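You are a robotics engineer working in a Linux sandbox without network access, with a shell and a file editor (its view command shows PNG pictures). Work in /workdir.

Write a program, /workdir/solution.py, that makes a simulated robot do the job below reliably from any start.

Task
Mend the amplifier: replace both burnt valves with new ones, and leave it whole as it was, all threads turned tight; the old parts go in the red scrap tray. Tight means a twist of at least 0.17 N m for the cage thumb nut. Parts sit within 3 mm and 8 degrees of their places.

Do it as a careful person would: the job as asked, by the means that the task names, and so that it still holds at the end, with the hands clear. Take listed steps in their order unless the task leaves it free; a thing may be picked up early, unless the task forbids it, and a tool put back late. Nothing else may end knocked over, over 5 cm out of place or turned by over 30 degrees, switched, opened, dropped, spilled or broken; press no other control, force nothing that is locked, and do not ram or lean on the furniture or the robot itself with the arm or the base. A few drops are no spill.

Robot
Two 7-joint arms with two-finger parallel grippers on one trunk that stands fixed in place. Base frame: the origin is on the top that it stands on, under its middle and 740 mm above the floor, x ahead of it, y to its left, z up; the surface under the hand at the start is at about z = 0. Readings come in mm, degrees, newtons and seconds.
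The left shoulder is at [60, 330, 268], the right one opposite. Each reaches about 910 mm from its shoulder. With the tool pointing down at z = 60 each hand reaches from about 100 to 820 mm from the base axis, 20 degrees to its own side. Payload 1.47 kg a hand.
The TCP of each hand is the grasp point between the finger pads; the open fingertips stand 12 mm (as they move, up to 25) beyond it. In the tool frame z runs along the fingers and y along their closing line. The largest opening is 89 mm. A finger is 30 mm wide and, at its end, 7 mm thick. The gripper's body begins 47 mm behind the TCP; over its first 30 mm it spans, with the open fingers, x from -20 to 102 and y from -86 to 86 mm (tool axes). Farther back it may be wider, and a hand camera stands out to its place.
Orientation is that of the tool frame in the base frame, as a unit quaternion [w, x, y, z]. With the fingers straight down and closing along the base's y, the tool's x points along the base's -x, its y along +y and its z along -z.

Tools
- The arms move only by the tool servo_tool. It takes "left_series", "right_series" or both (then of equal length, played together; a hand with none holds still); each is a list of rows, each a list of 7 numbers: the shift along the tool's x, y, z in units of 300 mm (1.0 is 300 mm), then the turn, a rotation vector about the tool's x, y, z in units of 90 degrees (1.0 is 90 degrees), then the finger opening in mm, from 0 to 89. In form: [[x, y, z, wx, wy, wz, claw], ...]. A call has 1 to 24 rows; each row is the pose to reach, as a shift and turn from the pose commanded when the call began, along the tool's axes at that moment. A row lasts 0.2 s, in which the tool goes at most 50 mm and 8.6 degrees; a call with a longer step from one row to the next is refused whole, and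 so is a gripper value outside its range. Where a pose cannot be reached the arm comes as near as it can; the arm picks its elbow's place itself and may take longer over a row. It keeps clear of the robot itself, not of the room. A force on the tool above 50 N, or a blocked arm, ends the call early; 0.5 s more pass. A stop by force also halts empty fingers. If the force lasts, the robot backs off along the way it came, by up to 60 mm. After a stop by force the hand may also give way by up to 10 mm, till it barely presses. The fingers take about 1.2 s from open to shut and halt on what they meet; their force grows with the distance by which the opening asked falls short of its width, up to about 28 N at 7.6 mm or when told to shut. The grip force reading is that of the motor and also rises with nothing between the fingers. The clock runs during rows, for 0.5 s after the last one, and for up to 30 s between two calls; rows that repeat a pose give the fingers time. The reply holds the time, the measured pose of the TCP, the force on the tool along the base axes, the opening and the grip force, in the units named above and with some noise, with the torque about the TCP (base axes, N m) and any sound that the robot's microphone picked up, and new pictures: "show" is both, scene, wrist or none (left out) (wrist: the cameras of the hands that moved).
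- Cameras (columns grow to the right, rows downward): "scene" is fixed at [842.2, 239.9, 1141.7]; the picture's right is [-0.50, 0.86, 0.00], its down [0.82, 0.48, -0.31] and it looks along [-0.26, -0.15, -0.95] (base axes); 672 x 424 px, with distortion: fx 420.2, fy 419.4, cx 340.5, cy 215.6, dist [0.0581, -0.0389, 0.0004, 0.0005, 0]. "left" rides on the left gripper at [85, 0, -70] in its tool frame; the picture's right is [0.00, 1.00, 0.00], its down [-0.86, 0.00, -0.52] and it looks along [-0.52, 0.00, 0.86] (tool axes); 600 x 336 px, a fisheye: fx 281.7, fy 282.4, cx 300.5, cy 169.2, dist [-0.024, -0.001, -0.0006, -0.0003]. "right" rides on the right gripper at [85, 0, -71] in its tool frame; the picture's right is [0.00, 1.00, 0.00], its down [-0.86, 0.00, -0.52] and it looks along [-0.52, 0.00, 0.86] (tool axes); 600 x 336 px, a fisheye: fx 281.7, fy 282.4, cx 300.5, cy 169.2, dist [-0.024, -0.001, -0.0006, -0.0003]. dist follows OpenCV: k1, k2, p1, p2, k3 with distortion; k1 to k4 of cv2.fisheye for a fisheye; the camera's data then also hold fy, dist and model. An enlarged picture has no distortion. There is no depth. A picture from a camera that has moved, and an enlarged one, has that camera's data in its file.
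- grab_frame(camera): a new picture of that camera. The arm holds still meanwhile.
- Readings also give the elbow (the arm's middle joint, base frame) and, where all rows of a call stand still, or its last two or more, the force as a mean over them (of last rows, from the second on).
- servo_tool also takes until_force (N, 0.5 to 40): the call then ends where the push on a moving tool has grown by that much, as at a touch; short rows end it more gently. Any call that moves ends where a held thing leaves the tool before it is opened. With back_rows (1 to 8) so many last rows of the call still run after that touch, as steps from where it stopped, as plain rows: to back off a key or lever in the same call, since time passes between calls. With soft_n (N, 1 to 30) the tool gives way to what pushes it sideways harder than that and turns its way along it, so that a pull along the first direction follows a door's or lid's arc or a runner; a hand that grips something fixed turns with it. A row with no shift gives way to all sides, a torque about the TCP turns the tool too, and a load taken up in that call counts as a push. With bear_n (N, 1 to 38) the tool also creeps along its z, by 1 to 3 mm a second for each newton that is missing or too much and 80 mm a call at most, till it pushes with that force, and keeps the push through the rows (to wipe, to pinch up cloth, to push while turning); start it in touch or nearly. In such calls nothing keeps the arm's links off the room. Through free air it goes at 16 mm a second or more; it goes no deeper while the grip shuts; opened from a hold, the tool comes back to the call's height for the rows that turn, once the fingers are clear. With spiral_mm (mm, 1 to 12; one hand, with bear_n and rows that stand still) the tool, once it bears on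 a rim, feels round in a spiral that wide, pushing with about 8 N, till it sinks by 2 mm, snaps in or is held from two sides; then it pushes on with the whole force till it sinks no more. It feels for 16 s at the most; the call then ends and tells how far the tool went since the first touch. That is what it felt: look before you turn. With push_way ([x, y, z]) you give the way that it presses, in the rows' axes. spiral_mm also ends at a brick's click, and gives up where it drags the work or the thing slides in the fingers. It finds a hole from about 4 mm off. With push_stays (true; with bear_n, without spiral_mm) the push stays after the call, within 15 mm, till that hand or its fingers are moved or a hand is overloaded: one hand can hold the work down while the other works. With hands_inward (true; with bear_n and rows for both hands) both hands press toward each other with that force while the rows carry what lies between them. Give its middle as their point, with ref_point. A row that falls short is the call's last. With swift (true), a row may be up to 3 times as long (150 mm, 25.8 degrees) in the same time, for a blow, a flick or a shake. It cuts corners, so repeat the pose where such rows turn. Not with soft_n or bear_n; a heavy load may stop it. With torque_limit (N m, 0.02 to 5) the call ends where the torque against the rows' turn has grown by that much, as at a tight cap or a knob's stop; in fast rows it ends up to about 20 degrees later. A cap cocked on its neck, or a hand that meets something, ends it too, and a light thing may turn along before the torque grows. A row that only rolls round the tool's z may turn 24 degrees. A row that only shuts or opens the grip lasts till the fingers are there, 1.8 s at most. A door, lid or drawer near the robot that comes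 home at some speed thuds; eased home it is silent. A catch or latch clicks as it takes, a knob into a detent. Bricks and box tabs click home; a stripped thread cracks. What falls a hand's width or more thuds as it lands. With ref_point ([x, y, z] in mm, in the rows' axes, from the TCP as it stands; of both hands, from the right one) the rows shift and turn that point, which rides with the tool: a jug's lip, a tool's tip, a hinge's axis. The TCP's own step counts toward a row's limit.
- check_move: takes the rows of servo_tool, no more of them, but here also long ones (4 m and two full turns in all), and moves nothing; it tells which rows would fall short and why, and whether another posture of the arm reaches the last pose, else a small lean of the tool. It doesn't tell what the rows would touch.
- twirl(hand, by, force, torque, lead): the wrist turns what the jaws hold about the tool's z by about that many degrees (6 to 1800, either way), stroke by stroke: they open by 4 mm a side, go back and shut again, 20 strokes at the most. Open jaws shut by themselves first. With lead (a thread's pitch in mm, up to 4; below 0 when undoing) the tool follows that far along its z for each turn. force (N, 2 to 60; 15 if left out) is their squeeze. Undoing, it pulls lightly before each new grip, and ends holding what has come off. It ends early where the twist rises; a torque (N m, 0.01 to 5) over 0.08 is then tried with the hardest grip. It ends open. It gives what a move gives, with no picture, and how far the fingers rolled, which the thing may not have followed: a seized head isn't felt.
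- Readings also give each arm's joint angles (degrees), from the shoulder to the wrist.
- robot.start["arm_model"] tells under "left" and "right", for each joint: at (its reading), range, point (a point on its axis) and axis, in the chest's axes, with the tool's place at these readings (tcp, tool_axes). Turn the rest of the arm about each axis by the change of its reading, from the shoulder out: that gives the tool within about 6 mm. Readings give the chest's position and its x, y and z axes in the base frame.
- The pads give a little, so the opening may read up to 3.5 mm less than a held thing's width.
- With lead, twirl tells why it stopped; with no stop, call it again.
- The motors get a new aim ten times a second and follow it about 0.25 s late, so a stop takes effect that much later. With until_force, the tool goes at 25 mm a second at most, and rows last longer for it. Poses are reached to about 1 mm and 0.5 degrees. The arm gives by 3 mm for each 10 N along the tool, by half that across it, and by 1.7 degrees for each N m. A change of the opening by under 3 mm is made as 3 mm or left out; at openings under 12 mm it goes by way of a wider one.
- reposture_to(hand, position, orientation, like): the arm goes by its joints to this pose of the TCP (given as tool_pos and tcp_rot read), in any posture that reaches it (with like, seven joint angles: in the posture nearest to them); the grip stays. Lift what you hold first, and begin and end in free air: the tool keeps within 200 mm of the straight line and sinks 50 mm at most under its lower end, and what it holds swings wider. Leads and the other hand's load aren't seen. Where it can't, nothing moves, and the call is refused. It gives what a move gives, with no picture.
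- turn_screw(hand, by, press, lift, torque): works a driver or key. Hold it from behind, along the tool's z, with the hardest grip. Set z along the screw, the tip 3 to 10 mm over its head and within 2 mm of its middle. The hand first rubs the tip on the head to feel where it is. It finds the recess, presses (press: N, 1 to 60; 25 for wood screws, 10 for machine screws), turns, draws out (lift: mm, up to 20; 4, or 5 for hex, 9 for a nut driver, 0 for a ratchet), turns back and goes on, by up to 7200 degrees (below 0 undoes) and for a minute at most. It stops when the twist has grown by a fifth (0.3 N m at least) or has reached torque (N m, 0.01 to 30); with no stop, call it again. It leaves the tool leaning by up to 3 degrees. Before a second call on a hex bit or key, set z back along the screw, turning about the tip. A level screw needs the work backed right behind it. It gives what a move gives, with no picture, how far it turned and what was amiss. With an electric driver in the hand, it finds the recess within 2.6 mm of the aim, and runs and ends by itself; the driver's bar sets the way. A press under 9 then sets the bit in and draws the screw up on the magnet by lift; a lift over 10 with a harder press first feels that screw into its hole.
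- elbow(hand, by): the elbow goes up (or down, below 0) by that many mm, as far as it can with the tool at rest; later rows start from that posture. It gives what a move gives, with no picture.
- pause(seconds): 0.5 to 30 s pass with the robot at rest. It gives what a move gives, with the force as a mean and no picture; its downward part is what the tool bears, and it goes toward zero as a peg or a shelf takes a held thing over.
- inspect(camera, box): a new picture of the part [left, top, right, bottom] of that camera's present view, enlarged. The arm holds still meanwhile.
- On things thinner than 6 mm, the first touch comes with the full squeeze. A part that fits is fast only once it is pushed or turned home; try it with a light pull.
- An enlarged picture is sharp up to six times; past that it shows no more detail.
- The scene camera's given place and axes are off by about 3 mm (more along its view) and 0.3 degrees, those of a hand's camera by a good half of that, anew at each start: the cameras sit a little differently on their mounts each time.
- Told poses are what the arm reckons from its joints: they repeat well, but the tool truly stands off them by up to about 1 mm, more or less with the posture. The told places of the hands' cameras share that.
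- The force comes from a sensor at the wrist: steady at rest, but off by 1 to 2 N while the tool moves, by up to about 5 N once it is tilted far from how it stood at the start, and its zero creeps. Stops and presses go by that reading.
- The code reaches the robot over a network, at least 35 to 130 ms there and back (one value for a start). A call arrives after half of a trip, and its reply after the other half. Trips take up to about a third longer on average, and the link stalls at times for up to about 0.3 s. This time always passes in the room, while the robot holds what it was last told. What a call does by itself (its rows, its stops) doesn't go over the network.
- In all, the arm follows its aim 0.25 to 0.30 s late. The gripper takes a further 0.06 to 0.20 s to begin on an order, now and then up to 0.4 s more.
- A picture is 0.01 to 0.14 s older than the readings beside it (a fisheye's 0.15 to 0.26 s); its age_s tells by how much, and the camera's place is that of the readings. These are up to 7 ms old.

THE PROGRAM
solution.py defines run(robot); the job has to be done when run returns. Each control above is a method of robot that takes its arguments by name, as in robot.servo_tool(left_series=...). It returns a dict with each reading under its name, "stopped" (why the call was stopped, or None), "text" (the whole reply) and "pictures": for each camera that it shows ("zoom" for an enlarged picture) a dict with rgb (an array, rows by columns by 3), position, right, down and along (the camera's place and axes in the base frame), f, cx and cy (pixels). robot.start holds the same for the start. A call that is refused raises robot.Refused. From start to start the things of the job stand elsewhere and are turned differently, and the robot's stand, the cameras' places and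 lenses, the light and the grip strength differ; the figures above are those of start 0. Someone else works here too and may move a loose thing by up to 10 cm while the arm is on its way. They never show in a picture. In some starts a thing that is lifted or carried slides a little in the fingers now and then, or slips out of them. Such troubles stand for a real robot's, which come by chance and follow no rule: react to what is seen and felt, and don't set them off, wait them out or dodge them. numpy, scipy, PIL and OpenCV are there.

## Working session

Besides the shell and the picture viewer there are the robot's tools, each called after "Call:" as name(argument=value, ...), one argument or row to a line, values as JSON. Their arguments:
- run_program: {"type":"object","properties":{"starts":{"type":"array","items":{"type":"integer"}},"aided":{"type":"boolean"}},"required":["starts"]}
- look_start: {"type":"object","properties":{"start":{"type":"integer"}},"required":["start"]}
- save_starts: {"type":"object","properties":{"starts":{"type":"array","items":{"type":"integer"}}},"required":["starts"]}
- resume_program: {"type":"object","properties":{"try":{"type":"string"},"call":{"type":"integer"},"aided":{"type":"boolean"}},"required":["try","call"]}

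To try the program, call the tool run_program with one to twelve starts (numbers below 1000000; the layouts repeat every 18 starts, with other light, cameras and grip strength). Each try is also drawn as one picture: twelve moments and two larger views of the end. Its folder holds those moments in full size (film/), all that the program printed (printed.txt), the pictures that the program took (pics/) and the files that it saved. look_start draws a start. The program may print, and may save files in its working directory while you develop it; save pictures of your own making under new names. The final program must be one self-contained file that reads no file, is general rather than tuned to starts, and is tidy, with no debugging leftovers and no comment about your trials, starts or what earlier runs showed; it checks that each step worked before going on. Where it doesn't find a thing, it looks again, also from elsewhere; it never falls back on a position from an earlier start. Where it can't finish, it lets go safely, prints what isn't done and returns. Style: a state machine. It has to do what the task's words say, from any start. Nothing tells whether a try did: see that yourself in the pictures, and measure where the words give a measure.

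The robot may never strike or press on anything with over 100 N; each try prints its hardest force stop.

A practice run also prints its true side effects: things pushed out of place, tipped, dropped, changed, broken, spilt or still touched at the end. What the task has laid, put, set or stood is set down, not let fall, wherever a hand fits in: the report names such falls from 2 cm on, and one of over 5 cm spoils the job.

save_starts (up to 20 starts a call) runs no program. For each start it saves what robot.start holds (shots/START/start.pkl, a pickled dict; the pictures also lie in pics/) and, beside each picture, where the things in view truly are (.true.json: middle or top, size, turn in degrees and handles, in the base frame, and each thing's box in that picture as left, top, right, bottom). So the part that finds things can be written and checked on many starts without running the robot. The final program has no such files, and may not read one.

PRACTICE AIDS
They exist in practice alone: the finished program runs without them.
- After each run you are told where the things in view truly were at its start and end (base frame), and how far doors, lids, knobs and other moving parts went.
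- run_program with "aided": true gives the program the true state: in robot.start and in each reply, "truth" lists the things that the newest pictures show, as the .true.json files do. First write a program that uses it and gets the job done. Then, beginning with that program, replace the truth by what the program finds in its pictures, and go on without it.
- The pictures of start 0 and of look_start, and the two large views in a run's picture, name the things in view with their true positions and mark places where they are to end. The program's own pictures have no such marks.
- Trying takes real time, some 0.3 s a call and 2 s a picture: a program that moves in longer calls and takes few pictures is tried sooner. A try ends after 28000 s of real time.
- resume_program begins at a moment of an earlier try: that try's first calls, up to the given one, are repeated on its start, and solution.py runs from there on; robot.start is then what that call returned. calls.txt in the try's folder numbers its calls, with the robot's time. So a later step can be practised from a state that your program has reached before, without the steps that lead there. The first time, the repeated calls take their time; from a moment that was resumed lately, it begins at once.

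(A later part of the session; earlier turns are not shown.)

View /workdir/runs/014_start17/film.png

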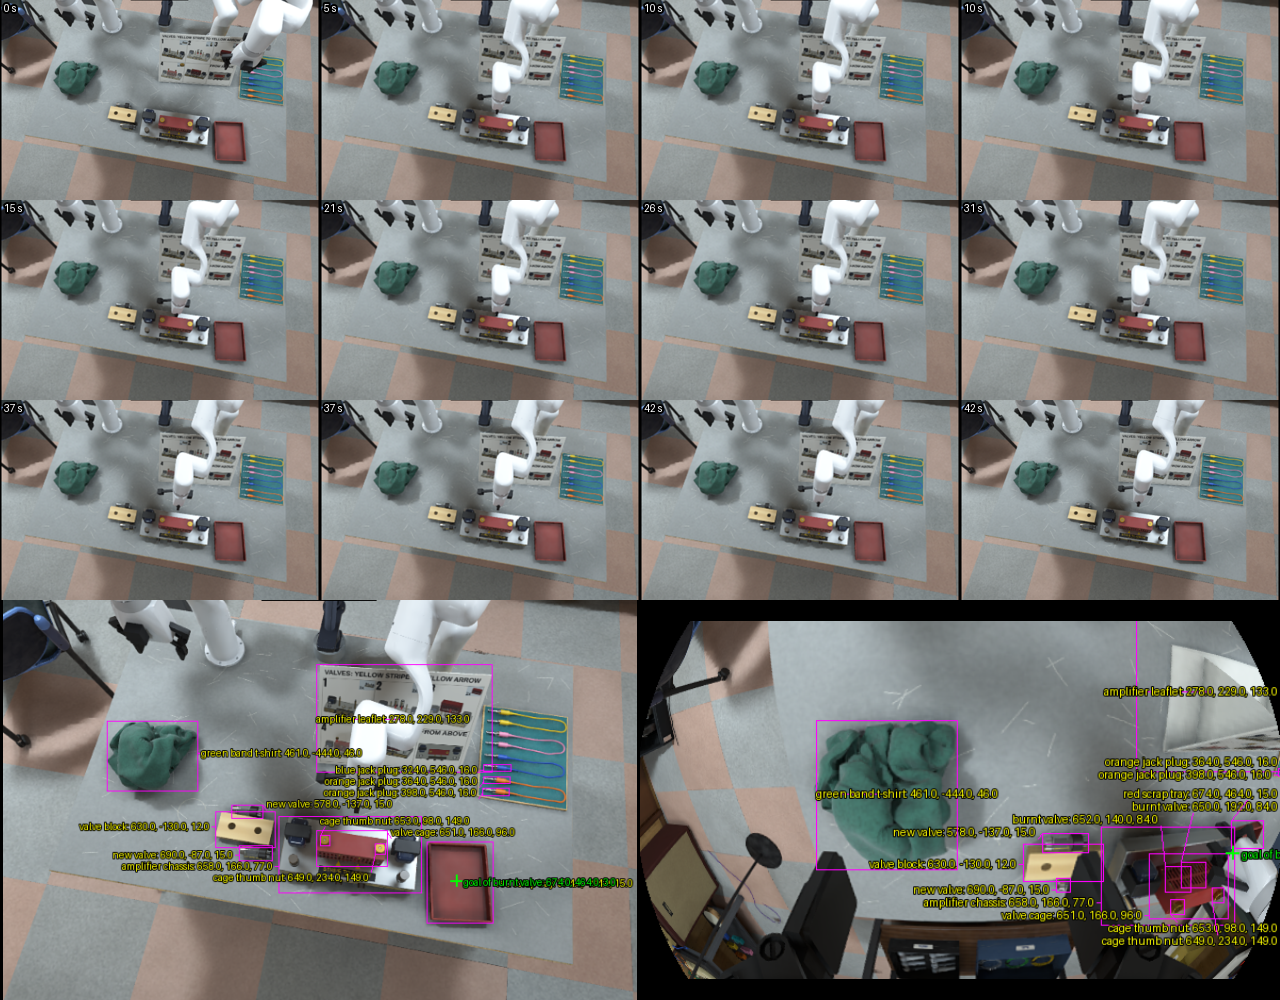

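```bash
cd /workdir; ls; wc -l src/*.py; cat mk.sh
```

```text
__pycache__
dbg.py
lab.py
m1.py
m2.py
m3.py
m_a.txt
m_b.txt
mk.sh
mock.py
mont.py
pics
pk.py
runs
shots
solution.py
src
start0
sumtruth.py
t1.py
t10.py
t11.py
t2.py
t3.py
t4.py
t5.py
t6.py
t7.py
t8.py
t9.py
ts.sh
tt.sh
v
   140 src/a_geom.py
   216 src/b_arm.py
    70 src/base0.py
   136 src/c_view.py
   191 src/d_fit.py
    82 src/dev.py
    19 src/e1.py
    22 src/e2.py
    31 src/e3.py
    25 src/e4.py
    57 src/e5.py
    39 src/e6.py
    25 src/e7.py
    17 src/e8.py
    79 src/e_plan.py
   195 src/f_things.py
   120 src/g_room.py
   190 src/h_hand.py
   566 src/i_job.py
  2220 total
#!/bin/bash
# mk.sh name... : solution.py = library + named parts
cd /workdir/src; cat [a-z]_*.py $(for n in "$@"; do echo $n.py; done) > ../solution.py; python3 -m py_compile ../solution.py
```

```bash
cd /workdir; cat src/i_job.py
```

```text
# ---------------------------------------------------------------- the job

NUT_GRIP, CAGE_GRIP, VALVE_GRIP = 27.5, 85.0, 32.0
NUT_WIDTH, CAGE_WIDTH, GLASS_WIDTH = 24.8, 52.0, 28.8
PITCH, TIGHT = 1.0, 0.24
STRIPE_SIDES = (55, -55, 70, -70, 90, -90, 120, -120)
HANDOVER = Pose((500, -130, 270), axes_from(turn(EZ, 80) @ turn(EY, -40) @ EX, EZ) @ turn(EZ, 15))


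def from_above(pose, height, side):
    """The tool on a part's axis at that height, its camera turned by side from the part's x."""
    return pose * Pose(EZ * height, pointing_down(side))


def rolled_for(hold):
    """The turn about a held valve's axis that brings the hand to the side of its x."""
    return flat_pose(0, 0, -heading(hold.R.T @ vec(0.3, 0, -1)))


class Job:
    """The state machine: each state does one step, checks it and names the next state."""

    def __init__(self, robot):
        self.link, self.room = Link(robot), Room()
        hands = {side: Hand(self.link, side, self.room) for side in HANDS}
        self.left, self.right = hands.values()
        self.left.other, self.right.other = self.right, self.left
        for side, hand in hands.items():
            hand.camera = Camera(self.link, side, hands)
        self.scene = Camera(self.link, "scene", hands)
        self.first_views = [self.scene.lens, self.left.camera.lens, self.right.camera.lens]
        self.part = self.socket = self.purpose = None
        self.measured, self.setbacks = False, []

    # ---- deciding

    def choose(self):
        room = self.room
        load = self.left.load or self.right.load
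        mended = all(valve.state == "mended" for valve in room.new)
        if not self.measured:
            return "measure"
        if load:
            self.part = load
            if load in room.burnt:
                return "scrap"
            if load in room.new:
                return "plug" if self.left.load else self.purpose
            if not mended:
                return "park"
            return "fit_cage" if load is room.cage else "fit_nut"
        steps = [(room.nuts, "fitted", "undo_nut"), ([room.cage], "fitted", "lift_cage"), (room.burnt, "fitted", "pull_valve"),
                 (room.burnt + room.new, "missing", "find_valves"), (room.burnt, "loose", "fetch_lying"),
                 (room.new, "standing", "fetch_standing"), (room.new, "loose", "fetch_lying"),
                 ([room.cage], "missing", "find_part"), ([room.cage], "loose", "fetch_part"),
                 (room.nuts, "started", "tighten_nut"), (room.nuts, "missing", "find_part"), (room.nuts, "loose", "fetch_part")]
        for parts, state, step in steps:
            for self.part in parts:
                if self.part.state == state:
                    return step
        return "finish"

    def free_seats(self, parts, seats):
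        return [seat for seat in seats if not any(part.seat is seat and part.state in ("mended", "started") for part in parts)]

    # ---- looking

    def survey(self):
        views, self.first_views = self.first_views, []
        for side in (90, 0, -90):
            views.append(self.right.look(vec(580, -240, 0), 900, 480, -side))
            self.right.go_home()
            views += [self.left.look(vec(560, 100, 0), 900, 480, side), self.left.look(vec(600, 420, 0), 900, 480, side)]
            views.append(self.scene.whole())
            if self.room.furnish(views):
                self.room.map_floor(views)
                self.measured = False
                return "choose"
        raise Setback("the amplifier, the tray and the valve block are not all in sight")

    def measure(self):
        """Fixes the amplifier's pose by its two posts."""
        hand, room, places = self.left, self.room, []
        self.right.go_home()
        for seat in room.posts:
            nut = next((nut for nut in room.nuts if nut.seat is seat and nut.state in ("fitted", "started", "mended")), None)
            outline, height = (nut_outline, NUT_HEIGHT) if nut else (stud_outline, STUD_TOP - CAGE_TOP)
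            pose = (room.amplifier * seat).moved(EZ * (nut.rise if nut else 0))
            if hand.camera.error.any():
                views = [hand.look(pose(EZ * height), 24, 155, hand.aim.yaw if places else None, 32)]
            else:
                views = hand.calibrate(outline, pose, height, 26, 155)
            fit = fit_outline(views, outline, pose, [5, 5, 0, 0, 0, 0])
            if fit.support < 0.45:
                raise Setback("a post of the amplifier is not where it was")
            places.append(fit.pose.p)
        if abs(norm(places[0] - places[1]) - 2 * POST_X) > 1.5:
            raise Setback("the amplifier's posts do not match")
        room.amplifier = flat_pose(*np.mean(places, 0)[:2], heading(places[0] - places[1]))
        self.measured = True
        return "choose"

    # ---- nuts and cage

    def sight(self, hand, part, pose, tool, gape):
        """Goes to where it can take the part and returns its pose as seen from there, or None."""
        outline, middle, radius = LOOKS[part.kind]
        hand.other.go_home()
        hand.fly(tool, gape)
        view = hand.camera.close_up(pose(EZ * middle), radius + 4)
        fit = fit_outline([view], outline, pose, [4, 4, 0, 0, 0, 3 if part.kind == "cage" else 0])
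        return fit.pose if fit.support > 0.45 else None

    def wind_up(self, hand, direction):
        """Rolls the wrist to the end from which it can turn furthest that way, and returns how far that is."""
        back, forth = hand.roll_room()
        hand.play(hand.rolls(hand.aim, (back + 6) if direction > 0 else (forth - 6), hand.claw))
        return direction * (forth - back - 12)

    def grasp_nut(self, nut, direction):
        """Takes a nut that is on its post, with the wrist ready for a stroke; returns the stroke's angle."""
        hand, state = self.left, nut.state
        pose = self.room.where(nut)
        pose = self.sight(hand, nut, pose, from_above(pose, NUT_GRIP + 45, hand.outward(pose.p) - pose.yaw), 36)
        if pose is None:
            raise Setback("the thumb nut is not where it was")
        stroke = self.wind_up(hand, direction)
        hand.take(nut, pose, from_above(pose, NUT_GRIP, hand.aim.yaw - pose.yaw), NUT_WIDTH)
        nut.state, hand.load = state, None
        return stroke

    def undo_nut(self):
        hand, nut = self.left, self.part
        stroke, shut, gape = self.grasp_nut(nut, -1), NUT_WIDTH - 14, NUT_WIDTH + 8
        for _ in range(14):
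            rows = [(hand.aim, shut)] + hand.rolls(hand.aim, stroke, shut, PITCH * stroke / 360)
            end, test = rows[-1][0], bool(nut.rise > 4.2)
            nut.rise -= PITCH * stroke / 360
            if hand.play(rows + [(end.advanced(-3), shut)] * (3 if test else 0), swift=True):
                raise Setback("the thumb nut does not turn")
            if abs(hand.opening - NUT_WIDTH) > 3:
                raise Setback("the fingers have lost the thumb nut")
            if test and hand.force[2] > -2:
                nut.state, nut.rise, hand.load = "held", 0.0, nut
                hand.move(hand.aim.advanced(-20), step=8)
                return "choose"
            hand.play([(end, shut)] * test + [(end, gape)] + hand.rolls(end, -stroke, gape))
        raise Setback("the thumb nut does not come off")

    def lift_cage(self):
        hand, cage = self.left, self.part
        pose = self.room.where(cage)
        side = hand.easiest(pose.p, (pose.yaw, pose.yaw + 180))[0] - pose.yaw
        pose = self.sight(hand, cage, pose, from_above(pose, CAGE_GRIP + 60, side), 75)
        if pose is None:
            raise Setback("the cage is not where it was")
        hand.take(cage, pose, from_above(pose, CAGE_GRIP, side), CAGE_WIDTH)
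        hand.move(hand.aim.advanced(-18), step=6)
        hand.move(hand.aim.advanced(-100), step=25)
        return "choose"

    def parking(self, part, hold):
        """A pose on bare table for a nut or the cage, which the left hand reaches with that hold."""
        hand, room, options = self.left, self.room, []
        (length, _), (width, _), _ = EXTENTS[part.kind]
        cells = room.floor_cells[::2, ::2].reshape(-1, 3)
        cells = cells[room.floor_room(cells) > width + 10]
        for yaw in range(0, 360, 15):
            spine = np.outer(np.linspace(-1, 1, 7) * (length - 0.6 * width), level(yaw))
            spare = room.floor_room(cells[:, None] + spine).min(1) - width
            for cell, room_left in zip(cells[spare > 10], spare[spare > 10]):
                side = yaw + hold.inverse().yaw - hand.outward(cell)
                options.append((norm(cell - room.amplifier.p) / 100 - min(room_left, 40) / 8 + abs(wrap(side)) / 120
                                + max(0, 280 - norm(cell - room.block.p)) / 30
                                + max(0, norm(cell - hand.chain.shoulder * (1, 1, 0)) - 600) / 30, *cell[:2], yaw))
        skin = gripper_points(2 * width + 24)
        for _, x, y, yaw in sorted(options):
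            tool = flat_pose(x, y, yaw) * hold.inverse()
            if room.clearance([tool.moved(EZ * 15), tool.moved(EZ * 60)], skin).min() > 14 and hand.reaches(tool.moved(EZ * 90), tool):
                return flat_pose(x, y, yaw)
        raise Setback(f"there is no room on the table for the {part.name}")

    def park(self):
        hand, room, part = self.left, self.room, self.part
        room.reserved = []
        if part.kind == "nut" and room.cage.state == "fitted":
            room.reserved = [cage_box(self.parking(room.cage, Pose(EZ * CAGE_GRIP, pointing_down(0)).inverse()))]
        hand.fly(hand.aim)
        hand.see_load()
        hand.set_down(self.parking(part, part.hold) * part.hold.inverse(), "loose")
        part.pose, room.reserved = flat_pose(*part.pose.p[:2], part.pose.yaw), []
        return "choose"

    def fetch_part(self):
        hand, room, part = self.left, self.room, self.part
        pose, caged = part.pose, part is room.cage
        height, width = (CAGE_GRIP, CAGE_WIDTH) if caged else (NUT_GRIP, NUT_WIDTH)
        sides = hand.easiest(pose.p, pose.yaw + np.arange(0, 360, 180 if caged else 15))
        for side in sides:
            tool = from_above(pose, height, side - pose.yaw)
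            onward = [from_above(room.amplifier * part.seat, height + 115, side - pose.yaw)] if caged else []
            if (room.clearance([tool.moved(EZ * 12), tool.moved(EZ * 50)], gripper_points(width + 20), part).min() > 5
                    and hand.reaches(tool) and hand.reaches(*onward)):
                break
        else:
            raise Setback(f"the {part.name} lies where the hand cannot take it")
        pose = self.sight(hand, part, pose, tool.advanced(-50), width + 20)
        if pose is None:
            part.state = "missing"
            return "choose"
        hand.take(part, pose, from_above(pose, height, side - pose.yaw), width)
        hand.move(hand.aim.advanced(-40), step=15)
        return "choose"

    def find_part(self):
        raise Setback(f"the {self.part.name} is not found")

    def lower_onto(self, hand, seat, early):
        """Lowers the load along the seat's axis; tells how far above the seat it touches."""
        tool = seat * hand.load.hold.inverse()
        hand.line_up(tool.moved(EZ * (early + 5)))
        hand.feel(hand.aim.moved(-EZ * (early + 9)), 3)
        return hand.pose.p[2] - tool.p[2]

    def fit_cage(self):
        hand, room, cage = self.left, self.room, self.part
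        seat = room.amplifier * cage.seat
        self.right.go_home()
        hand.fly((seat * cage.hold.inverse()).moved(EZ * 118))
        hand.see_load()
        tool = seat * cage.hold.inverse()
        hand.move(tool.moved(EZ * 118))
        if hand.feel(tool.moved(EZ * 18), 5):
            hand.move(tool.moved(EZ * 118))
            raise Setback("the cage meets something on its way down")
        if self.lower_onto(hand, seat, 11) > 3:
            hand.play([(hand.aim, hand.claw)] * 2, bear_n=8, spiral_mm=4)
        if hand.pose.p[2] - tool.p[2] > 3:
            hand.move(tool.moved(EZ * 118))
            raise Setback("the cage does not go onto its posts")
        hand.let_go("mended", 60, 20)
        return "choose"

    def fit_nut(self):
        hand, room, nut = self.left, self.room, self.part
        nut.seat = self.free_seats(room.nuts, room.posts)[0]
        seat = room.amplifier * nut.seat
        hand.fly(from_above(seat, NUT_GRIP + 48, hand.outward(seat.p) - seat.yaw))
        stroke = self.wind_up(hand, 1)
        hand.grip(hand.claw, rest=1)
        hand.see_load()
        fit = fit_outline([hand.camera.close_up(seat(EZ * 6), 14)], stud_outline, seat, [2.5, 2.5, 0, 0, 0, 0])
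        if fit.support < 0.4:
            raise Setback("the post is not where it was")
        seat = Pose(fit.pose.p, turn(EZ, (hand.aim * nut.hold).yaw))
        nut.rise = self.lower_onto(hand, seat, 11)
        if nut.rise > 8.5:
            hand.play([(hand.aim, hand.claw)] * 2, bear_n=6, spiral_mm=3)
            nut.rise = (hand.pose * nut.hold).p[2] - seat.p[2]
        if nut.rise > 8.5:
            hand.move(hand.aim.advanced(-30))
            raise Setback("the thumb nut does not find its post")
        nut.state, hand.load = "started", None
        return self.screw_down(nut, stroke)

    def tighten_nut(self):
        return self.screw_down(self.part, self.grasp_nut(self.part, 1))

    def screw_down(self, nut, stroke):
        hand, shut, gape = self.left, NUT_WIDTH - 14, NUT_WIDTH + 8
        for _ in range(14):
            start = hand.aim
            hand.grip(shut)
            if hand.play(hand.rolls(start, stroke, shut, PITCH * stroke / 360, 23.5 if nut.rise > 2 else 8), swift=True, torque_limit=TIGHT):
                nut.state, nut.rise = "mended", 0.0
                hand.grip(shut, rest=2)
                hand.grip(gape)
                hand.move(hand.aim.advanced(-45))
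                return "choose"
            nut.rise -= PITCH * stroke / 360
            hand.play([(hand.aim, gape)] + hand.rolls(hand.aim, -stroke, gape))
        raise Setback("the thumb nut does not get tight")

    # ---- burnt valves

    def pull_valve(self):
        hand, room, valve = self.left, self.room, self.part
        pose = room.where(valve)
        side = hand.easiest(pose.p, (pose.yaw + 90, pose.yaw - 90))[0] - pose.yaw
        self.right.go_home()
        hand.fly(from_above(pose, VALVE_GRIP + 75, side), 44)
        self.check_amplifier(hand)
        hand.take(valve, pose, from_above(pose, VALVE_GRIP, side), GLASS_WIDTH)
        try:
            hand.move(hand.aim.advanced(-27), step=3)
            if hand.force[2] < -5:
                raise Setback("the burnt valve does not come out")
        except Setback:
            valve.state, hand.load = "fitted", None
            raise
        hand.move(hand.aim.advanced(-105), step=30)
        return "choose"

    def check_amplifier(self, hand):
        amplifier = self.room.amplifier
        view = hand.camera.close_up(amplifier(EZ * DECK), 130)
        fit = fit_outline([view], amplifier_outline(False), amplifier, [2, 2, 0, 0, 0, 1], self.room.tall_boxes(), fine=0.8)
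        if fit.support < 0.35 or norm(fit.pose.p - amplifier.p) > 2.5:
            raise Setback("the amplifier is not where it was")

    def lay_down(self, hand, options, floor, state, suits=None):
        """Lays the held valve on a floor, at the best of the (cost, x, y, heading of its top) that the hand reaches."""
        valve, room = hand.load, self.room
        rolled, skin = rolled_for(valve.hold), gripper_points(valve.width + 14)
        slopes = (28, 36, 45) if abs(valve.hold.R[2, 2]) > 0.8 else (-2, 15, 28)
        for _, x, y, yaw, slope in sorted((cost + slope / 10, x, y, yaw, slope) for cost, x, y, yaw in options for slope in slopes):
            pose = flat_pose(x, y, yaw) * resting_valve(slope, floor) * rolled
            tool = pose * valve.hold.inverse()
            if (room.clearance([tool.moved(EZ * 3), tool.advanced(-45), tool.moved(EZ * 30)], skin).min() > 4
                    and (suits is None or suits(x, y, yaw)) and hand.reaches(tool.moved(EZ * 100), tool)):
                hand.set_down(tool, state)
                valve.pose = flat_pose(x, y, yaw) * resting_valve(-2, floor)
                return
        raise Setback(f"there is no place to lay the {valve.name}")

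    def see_tray(self, hand):
        """Looks at the tray anew, and returns that view."""
        room = self.room
        view = hand.look(room.tray(EZ * 15), 150, 300, None, 12)
        fit = fit_outline([view], tray_outline, room.tray, [6, 6, 0, 0, 0, 3], fine=1.0)
        if fit.support * fit.seen < 0.4:
            raise Setback("the tray is not where it was")
        room.tray = fit.pose
        return view

    def scrap(self):
        hand, room, valve = self.left, self.room, self.part
        hand.fly(hand.aim)
        hand.see_load()
        self.see_tray(hand)
        options, others = [], [box(other.pose, *EXTENTS["valve"]) for other in room.burnt if other.state == "scrapped"]
        for x, y, yaw in itertools.product(range(-50, 51, 10), range(-70, 71, 10), range(0, 360, 15)):
            spine = flat_pose(x, y, yaw)(np.outer((-14, 0, 25, 50), EX))
            spare = min(np.min((71, 96) - np.abs(spine[:, :2])), distance_to(others, room.tray(spine) + EZ * 18).min()) - 16
            if spare > 6:
                place = room.tray * flat_pose(x, y, yaw)
                options.append((abs(wrap(place.yaw + 180 - hand.outward(place.p))) / 40 - min(spare, 24) / 5, *place.p[:2], place.yaw))
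        self.lay_down(hand, options, TRAY_FLOOR, "scrapped")
        return "check_tray"

    def check_tray(self):
        hand, room = self.left, self.room
        view, scrapped = self.see_tray(hand), [valve for valve in room.burnt if valve.state == "scrapped"]
        found = Plan([view], room.tray.p, 120, 3.0).locate(base_pattern(TRAY_FLOOR), [0], 6, 28)
        found = [near for merit, near in found if merit > 0 and np.all(np.abs(room.tray.inverse()(near.p)[:2]) < (65, 90))]
        for valve, near in zip(scrapped, found):
            valve.pose = fit_loose_valve([view], near.p, TRAY_FLOOR, [])[0][1]
        return "choose"

    # ---- new valves

    def find_valves(self):
        hand, room = self.right, self.room
        self.left.go_home()
        wanted = [valve for valve in room.new if valve.state == "missing"]
        wide = hand.look(room.block.p, 300, 400, 100)
        fit = fit_outline([wide], block_outline, room.block, [8, 8, 0, 0, 0, 5], fine=1.0)
        if fit.support < 0.4:
            raise Setback("the valve block is not where it was")
        if hand.camera.error.any():
            views = [hand.look(fit.pose(EZ * 30), 130, 240, hand.outward(fit.pose.p) + swing, 22) for swing in (90, -90)]
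        else:
            views = hand.calibrate(block_outline, fit.pose, BLOCK_HEIGHT, 130, 240)
        room.block = fit_outline(views, block_outline, fit.pose, [4, 4, 0, 0, 0, 2]).pose
        known = [valve.pose for valve in room.new if valve.state in ("standing", "loose")]
        found = []
        for x in both(HOLE_X):
            fit = fit_outline(views, valve_outline, room.block * flat_pose(x, 0, 0, STANDING_HEIGHT), [2, 2, 0, 3, 3, 0],
                              block_boxes(room.block))
            if fit.support > 0.4 and all(norm(fit.pose.p - pose.p) > 30 for pose in known):
                found.append(("standing", fit.pose))
        plan = Plan([wide] + views, room.block.p, 260, 4.0, amplifier_boxes(room.amplifier))
        for merit, near in plan.locate(base_pattern(0), [0], 10, 30):
            taken = [box(pose, *EXTENTS["valve"]) for pose in known + [pose for _, pose in found]]
            if len(found) >= len(wanted) or merit < 0.05:
                break
            if distance_to(taken, (near.p + EZ * 18)[None])[0] > 12:
                pose = self.see_lying(hand, near.p, 0, taken)
                if pose and distance_to(taken, pose.p[None])[0] > 5:
                    found.append(("loose", pose))
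        for valve, (valve.state, valve.pose) in zip(wanted, found):
            pass
        if len(found) < len(wanted):
            raise Setback("a new valve is not found")
        return "choose"

    def see_lying(self, hand, near, floor, screens):
        """The pose of a valve that lies or leans with its base near that place, from two close views; or None."""
        point, outward = near * (1, 1, 0) + EZ * (floor + 18), hand.outward(near)
        views = [hand.look(point, 95, 230, outward + swing, 16) for swing in (70, -70)]
        merit, pose = fit_loose_valve(views, near, floor, self.room.boxes() + screens)[0]
        if merit < 0.55:
            return None
        return flat_pose(*pose(EZ * VALVE_BASE)[:2], heading(pose.R[:, 2])) * resting_valve(-2, floor) if abs(pose.R[2, 2]) < 0.15 else pose

    def circle(self, hand, pose, screens, slack):
        """Looks at a valve from over its top at three rolls; returns its pose, x toward its stripe, or None."""
        back, forth = hand.roll_room()
        way, views = math.copysign(120, back + forth), []
        for roll in ((back + forth) / 2 - way, way, way):
            rows = hand.rolls(hand.aim, roll, hand.claw)
            hand.play(rows + rows[-1:] * 2)
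            views.append(hand.camera.close_up(pose.p, 52))
        fit = fit_outline(views, valve_outline, pose, slack, screens)
        pose, clarity = stripe_turned(views, fit.pose, screens)
        return pose if fit.support > 0.4 and clarity > 0.12 else None

    def plugging_grips(self, hand, pose):
        """The grips from above on a valve with which the hand can plug it in: (tool, socket)."""
        room, skin = self.room, gripper_points(GLASS_WIDTH + 12)
        sockets = sorted(self.free_seats(room.new, room.sockets),
                         key=lambda socket: -norm((room.amplifier * socket).p - hand.chain.shoulder))
        for lean, side, socket in itertools.product((0, 14), STRIPE_SIDES, sockets):
            grip = Pose(EZ * VALVE_GRIP, pointing_down(side, lean))
            seated = room.amplifier * socket * grip
            if (room.clearance([seated], skin)[0] > 3 and hand.reaches(seated.moved(EZ * 125), seated)
                    and hand.reaches(pose * grip)):
                yield pose * grip, socket

    def fetch_standing(self):
        hand, room, valve = self.right, self.room, self.part
        self.left.go_home()
        hand.fly(from_above(valve.pose, VALVE_GRIP + 55, hand.outward(valve.pose.p) - valve.pose.yaw), 60)
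        pose = self.circle(hand, valve.pose, room.boxes(valve), [3, 3, 0, 3, 3, 0])
        if pose is None:
            valve.state = "missing"
            return "choose"
        tool, self.socket = next(self.plugging_grips(hand, pose), (None, None))
        self.purpose = "plug" if tool else "set_aside"
        tool = tool or from_above(pose, VALVE_GRIP, hand.outward(pose.p) - pose.yaw)
        hand.fly(tool.advanced(-55), GLASS_WIDTH + 14)
        hand.take(valve, pose, tool, GLASS_WIDTH)
        hand.move(hand.aim.moved(EZ * 24), step=6)
        hand.move(hand.aim.moved(EZ * 60), step=30)
        return "choose"

    def lying_grip(self, hand, valve, pose):
        """The best grip on a valve that lies or leans: (fit for handing over, tool, width), or None."""
        grips = valve_grips(pose)
        gaps = np.min([self.room.clearance([grip[2].advanced(-back) for grip in grips], gripper_points(38), valve)
                       for back in (0, 12, 50)], 0)
        for _, k in sorted((grip[0] - min(gap, 4) / 2, k) for k, (grip, gap) in enumerate(zip(grips, gaps)) if gap >= 1):
            if hand.reaches(grips[k][2].advanced(-60), grips[k][2]):
                return grips[k][1:]
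        return None

    def fetch_lying(self):
        hand, room, valve = self.right, self.room, self.part
        self.left.go_home()
        grip = self.lying_grip(hand, valve, valve.pose)
        if grip is None:
            raise Setback(f"the {valve.name} lies where the hand cannot take it")
        passes, tool, width = grip
        hand.fly(tool.advanced(-60), 50)
        views = [hand.camera.close_up(valve.pose.p, 70)]
        fit = fit_outline(views, valve_outline, valve.pose, [0, 3, 3, 4, 0, 0], room.boxes(valve),
                          Pose(valve.pose.p, axes_from(valve.pose.R[:, 2] * (1, 1, 0), EZ)))
        if fit.support < 0.4:
            valve.state = "missing"
            return "choose"
        tool = fit.pose * valve.pose.inverse() * tool
        hand.grip(38)
        hand.take(valve, fit.pose, tool, width - 0.4)
        self.purpose = "hand_over" if passes else "set_aside"
        hand.move(hand.aim.advanced(-40), step=10)
        return "choose"

    def set_aside(self):
        """Lays a valve on open table, where it can be taken well."""
        hand, room, valve = self.right, self.room, self.part
        cells = room.floor_cells[::3, ::3].reshape(-1, 3)
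        cells = cells[room.floor_room(cells) > 30]
        here, options = hand.pose * valve.hold, []
        for yaw in range(0, 360, 20):
            spare = room.floor_room(cells[:, None] + np.outer((-14, 20, 54), level(yaw))).min(1)
            options += [(norm(cell - here.p) / 100 - min(room_left, 75) / 10 + abs(wrap(yaw + 180 - hand.outward(cell))) / 90, *cell[:2], yaw)
                        for cell, room_left in zip(cells, spare) if room_left > 34]
        self.lay_down(hand, options, 0, "loose")
        valve.state = "missing"
        valve.pose = self.see_lying(hand, valve.pose(EZ * VALVE_BASE), 0, []) or valve.pose
        valve.state = "loose"
        return "choose"

    def hand_over(self):
        giver, taker, room, valve = self.right, self.left, self.room, self.part
        rolled = rolled_for(valve.hold)
        giver.fly(HANDOVER * rolled * valve.hold.inverse())
        giver.see_load()
        pose = giver.pose * valve.hold
        taker.fly(from_above(pose * rolled.inverse(), VALVE_GRIP + 55, 0), 60)
        pose = self.circle(taker, pose, [], [3, 3, 3, 3, 3, 0])
        if pose is None:
            raise Setback("the valve's stripe is not seen")
        tool, self.socket = next(self.plugging_grips(taker, pose), (None, None))
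        if tool is None:
            raise Setback("the left hand has no grip with which to plug the valve in")
        taker.fly(tool.advanced(-55), GLASS_WIDTH + 14)
        taker.take(valve, pose, tool, GLASS_WIDTH)
        giver.load = None
        giver.grip(55)
        giver.move(giver.aim.advanced(-70), step=25)
        taker.check_load()
        giver.go_home()
        return "choose"

    def plug(self):
        hand, room, valve = self.left if self.left.load else self.right, self.room, self.part
        seat = room.amplifier * self.socket
        hand.other.go_home()
        hand.fly((seat * valve.hold.inverse()).moved(EZ * 125))
        hand.see_load()
        hand.move((seat * valve.hold.inverse()).moved(EZ * 125))
        hand.move((seat * valve.hold.inverse()).moved(EZ * 70), rest=2)
        rim = seat.moved(EZ * (SOCKET_TOP - SEATED_HEIGHT))
        fit = fit_outline([hand.camera.close_up(rim.p, 24)], socket_outline, rim, [3, 3, 0, 0, 0, 2], fine=0.3)
        if fit.support < 0.5:
            hand.move(hand.aim.moved(EZ * 55))
            raise Setback("the socket is not where it was")
        seat = seat.moved(fit.pose.p - rim.p)
        self.lower_onto(hand, seat, 14)
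        hand.play([(hand.aim, hand.claw)] * 2, bear_n=30, spiral_mm=3)
        if (hand.pose * valve.hold).p[2] > SEATED_HEIGHT + 2.5:
            hand.move(hand.aim.moved(EZ * 110), step=15)
            raise Setback("the new valve does not go into its socket")
        valve.seat = self.socket
        hand.let_go("mended", 75, 12)
        return "choose"

    # ---- ending

    def recover(self):
        for hand in (self.left, self.right):
            if not hand.load:
                hand.grip(min(89, hand.opening + 12))
            if hand.aim.p[2] < 220:
                hand.go(hand.aim.advanced(-60), step=15)
        return "survey"

    def finish(self):
        self.left.go_home()
        self.right.go_home()
        return None

    def step(self, state):
        try:
            return getattr(self, state)()
        except Setback as setback:
            print(f"{state}: {setback}")
            self.setbacks.append(state)
            return "recover" if self.setbacks.count(state) < 5 else None


def run(robot):
    job, state = Job(robot), "survey"
    while state:
        state = job.step(state)
```

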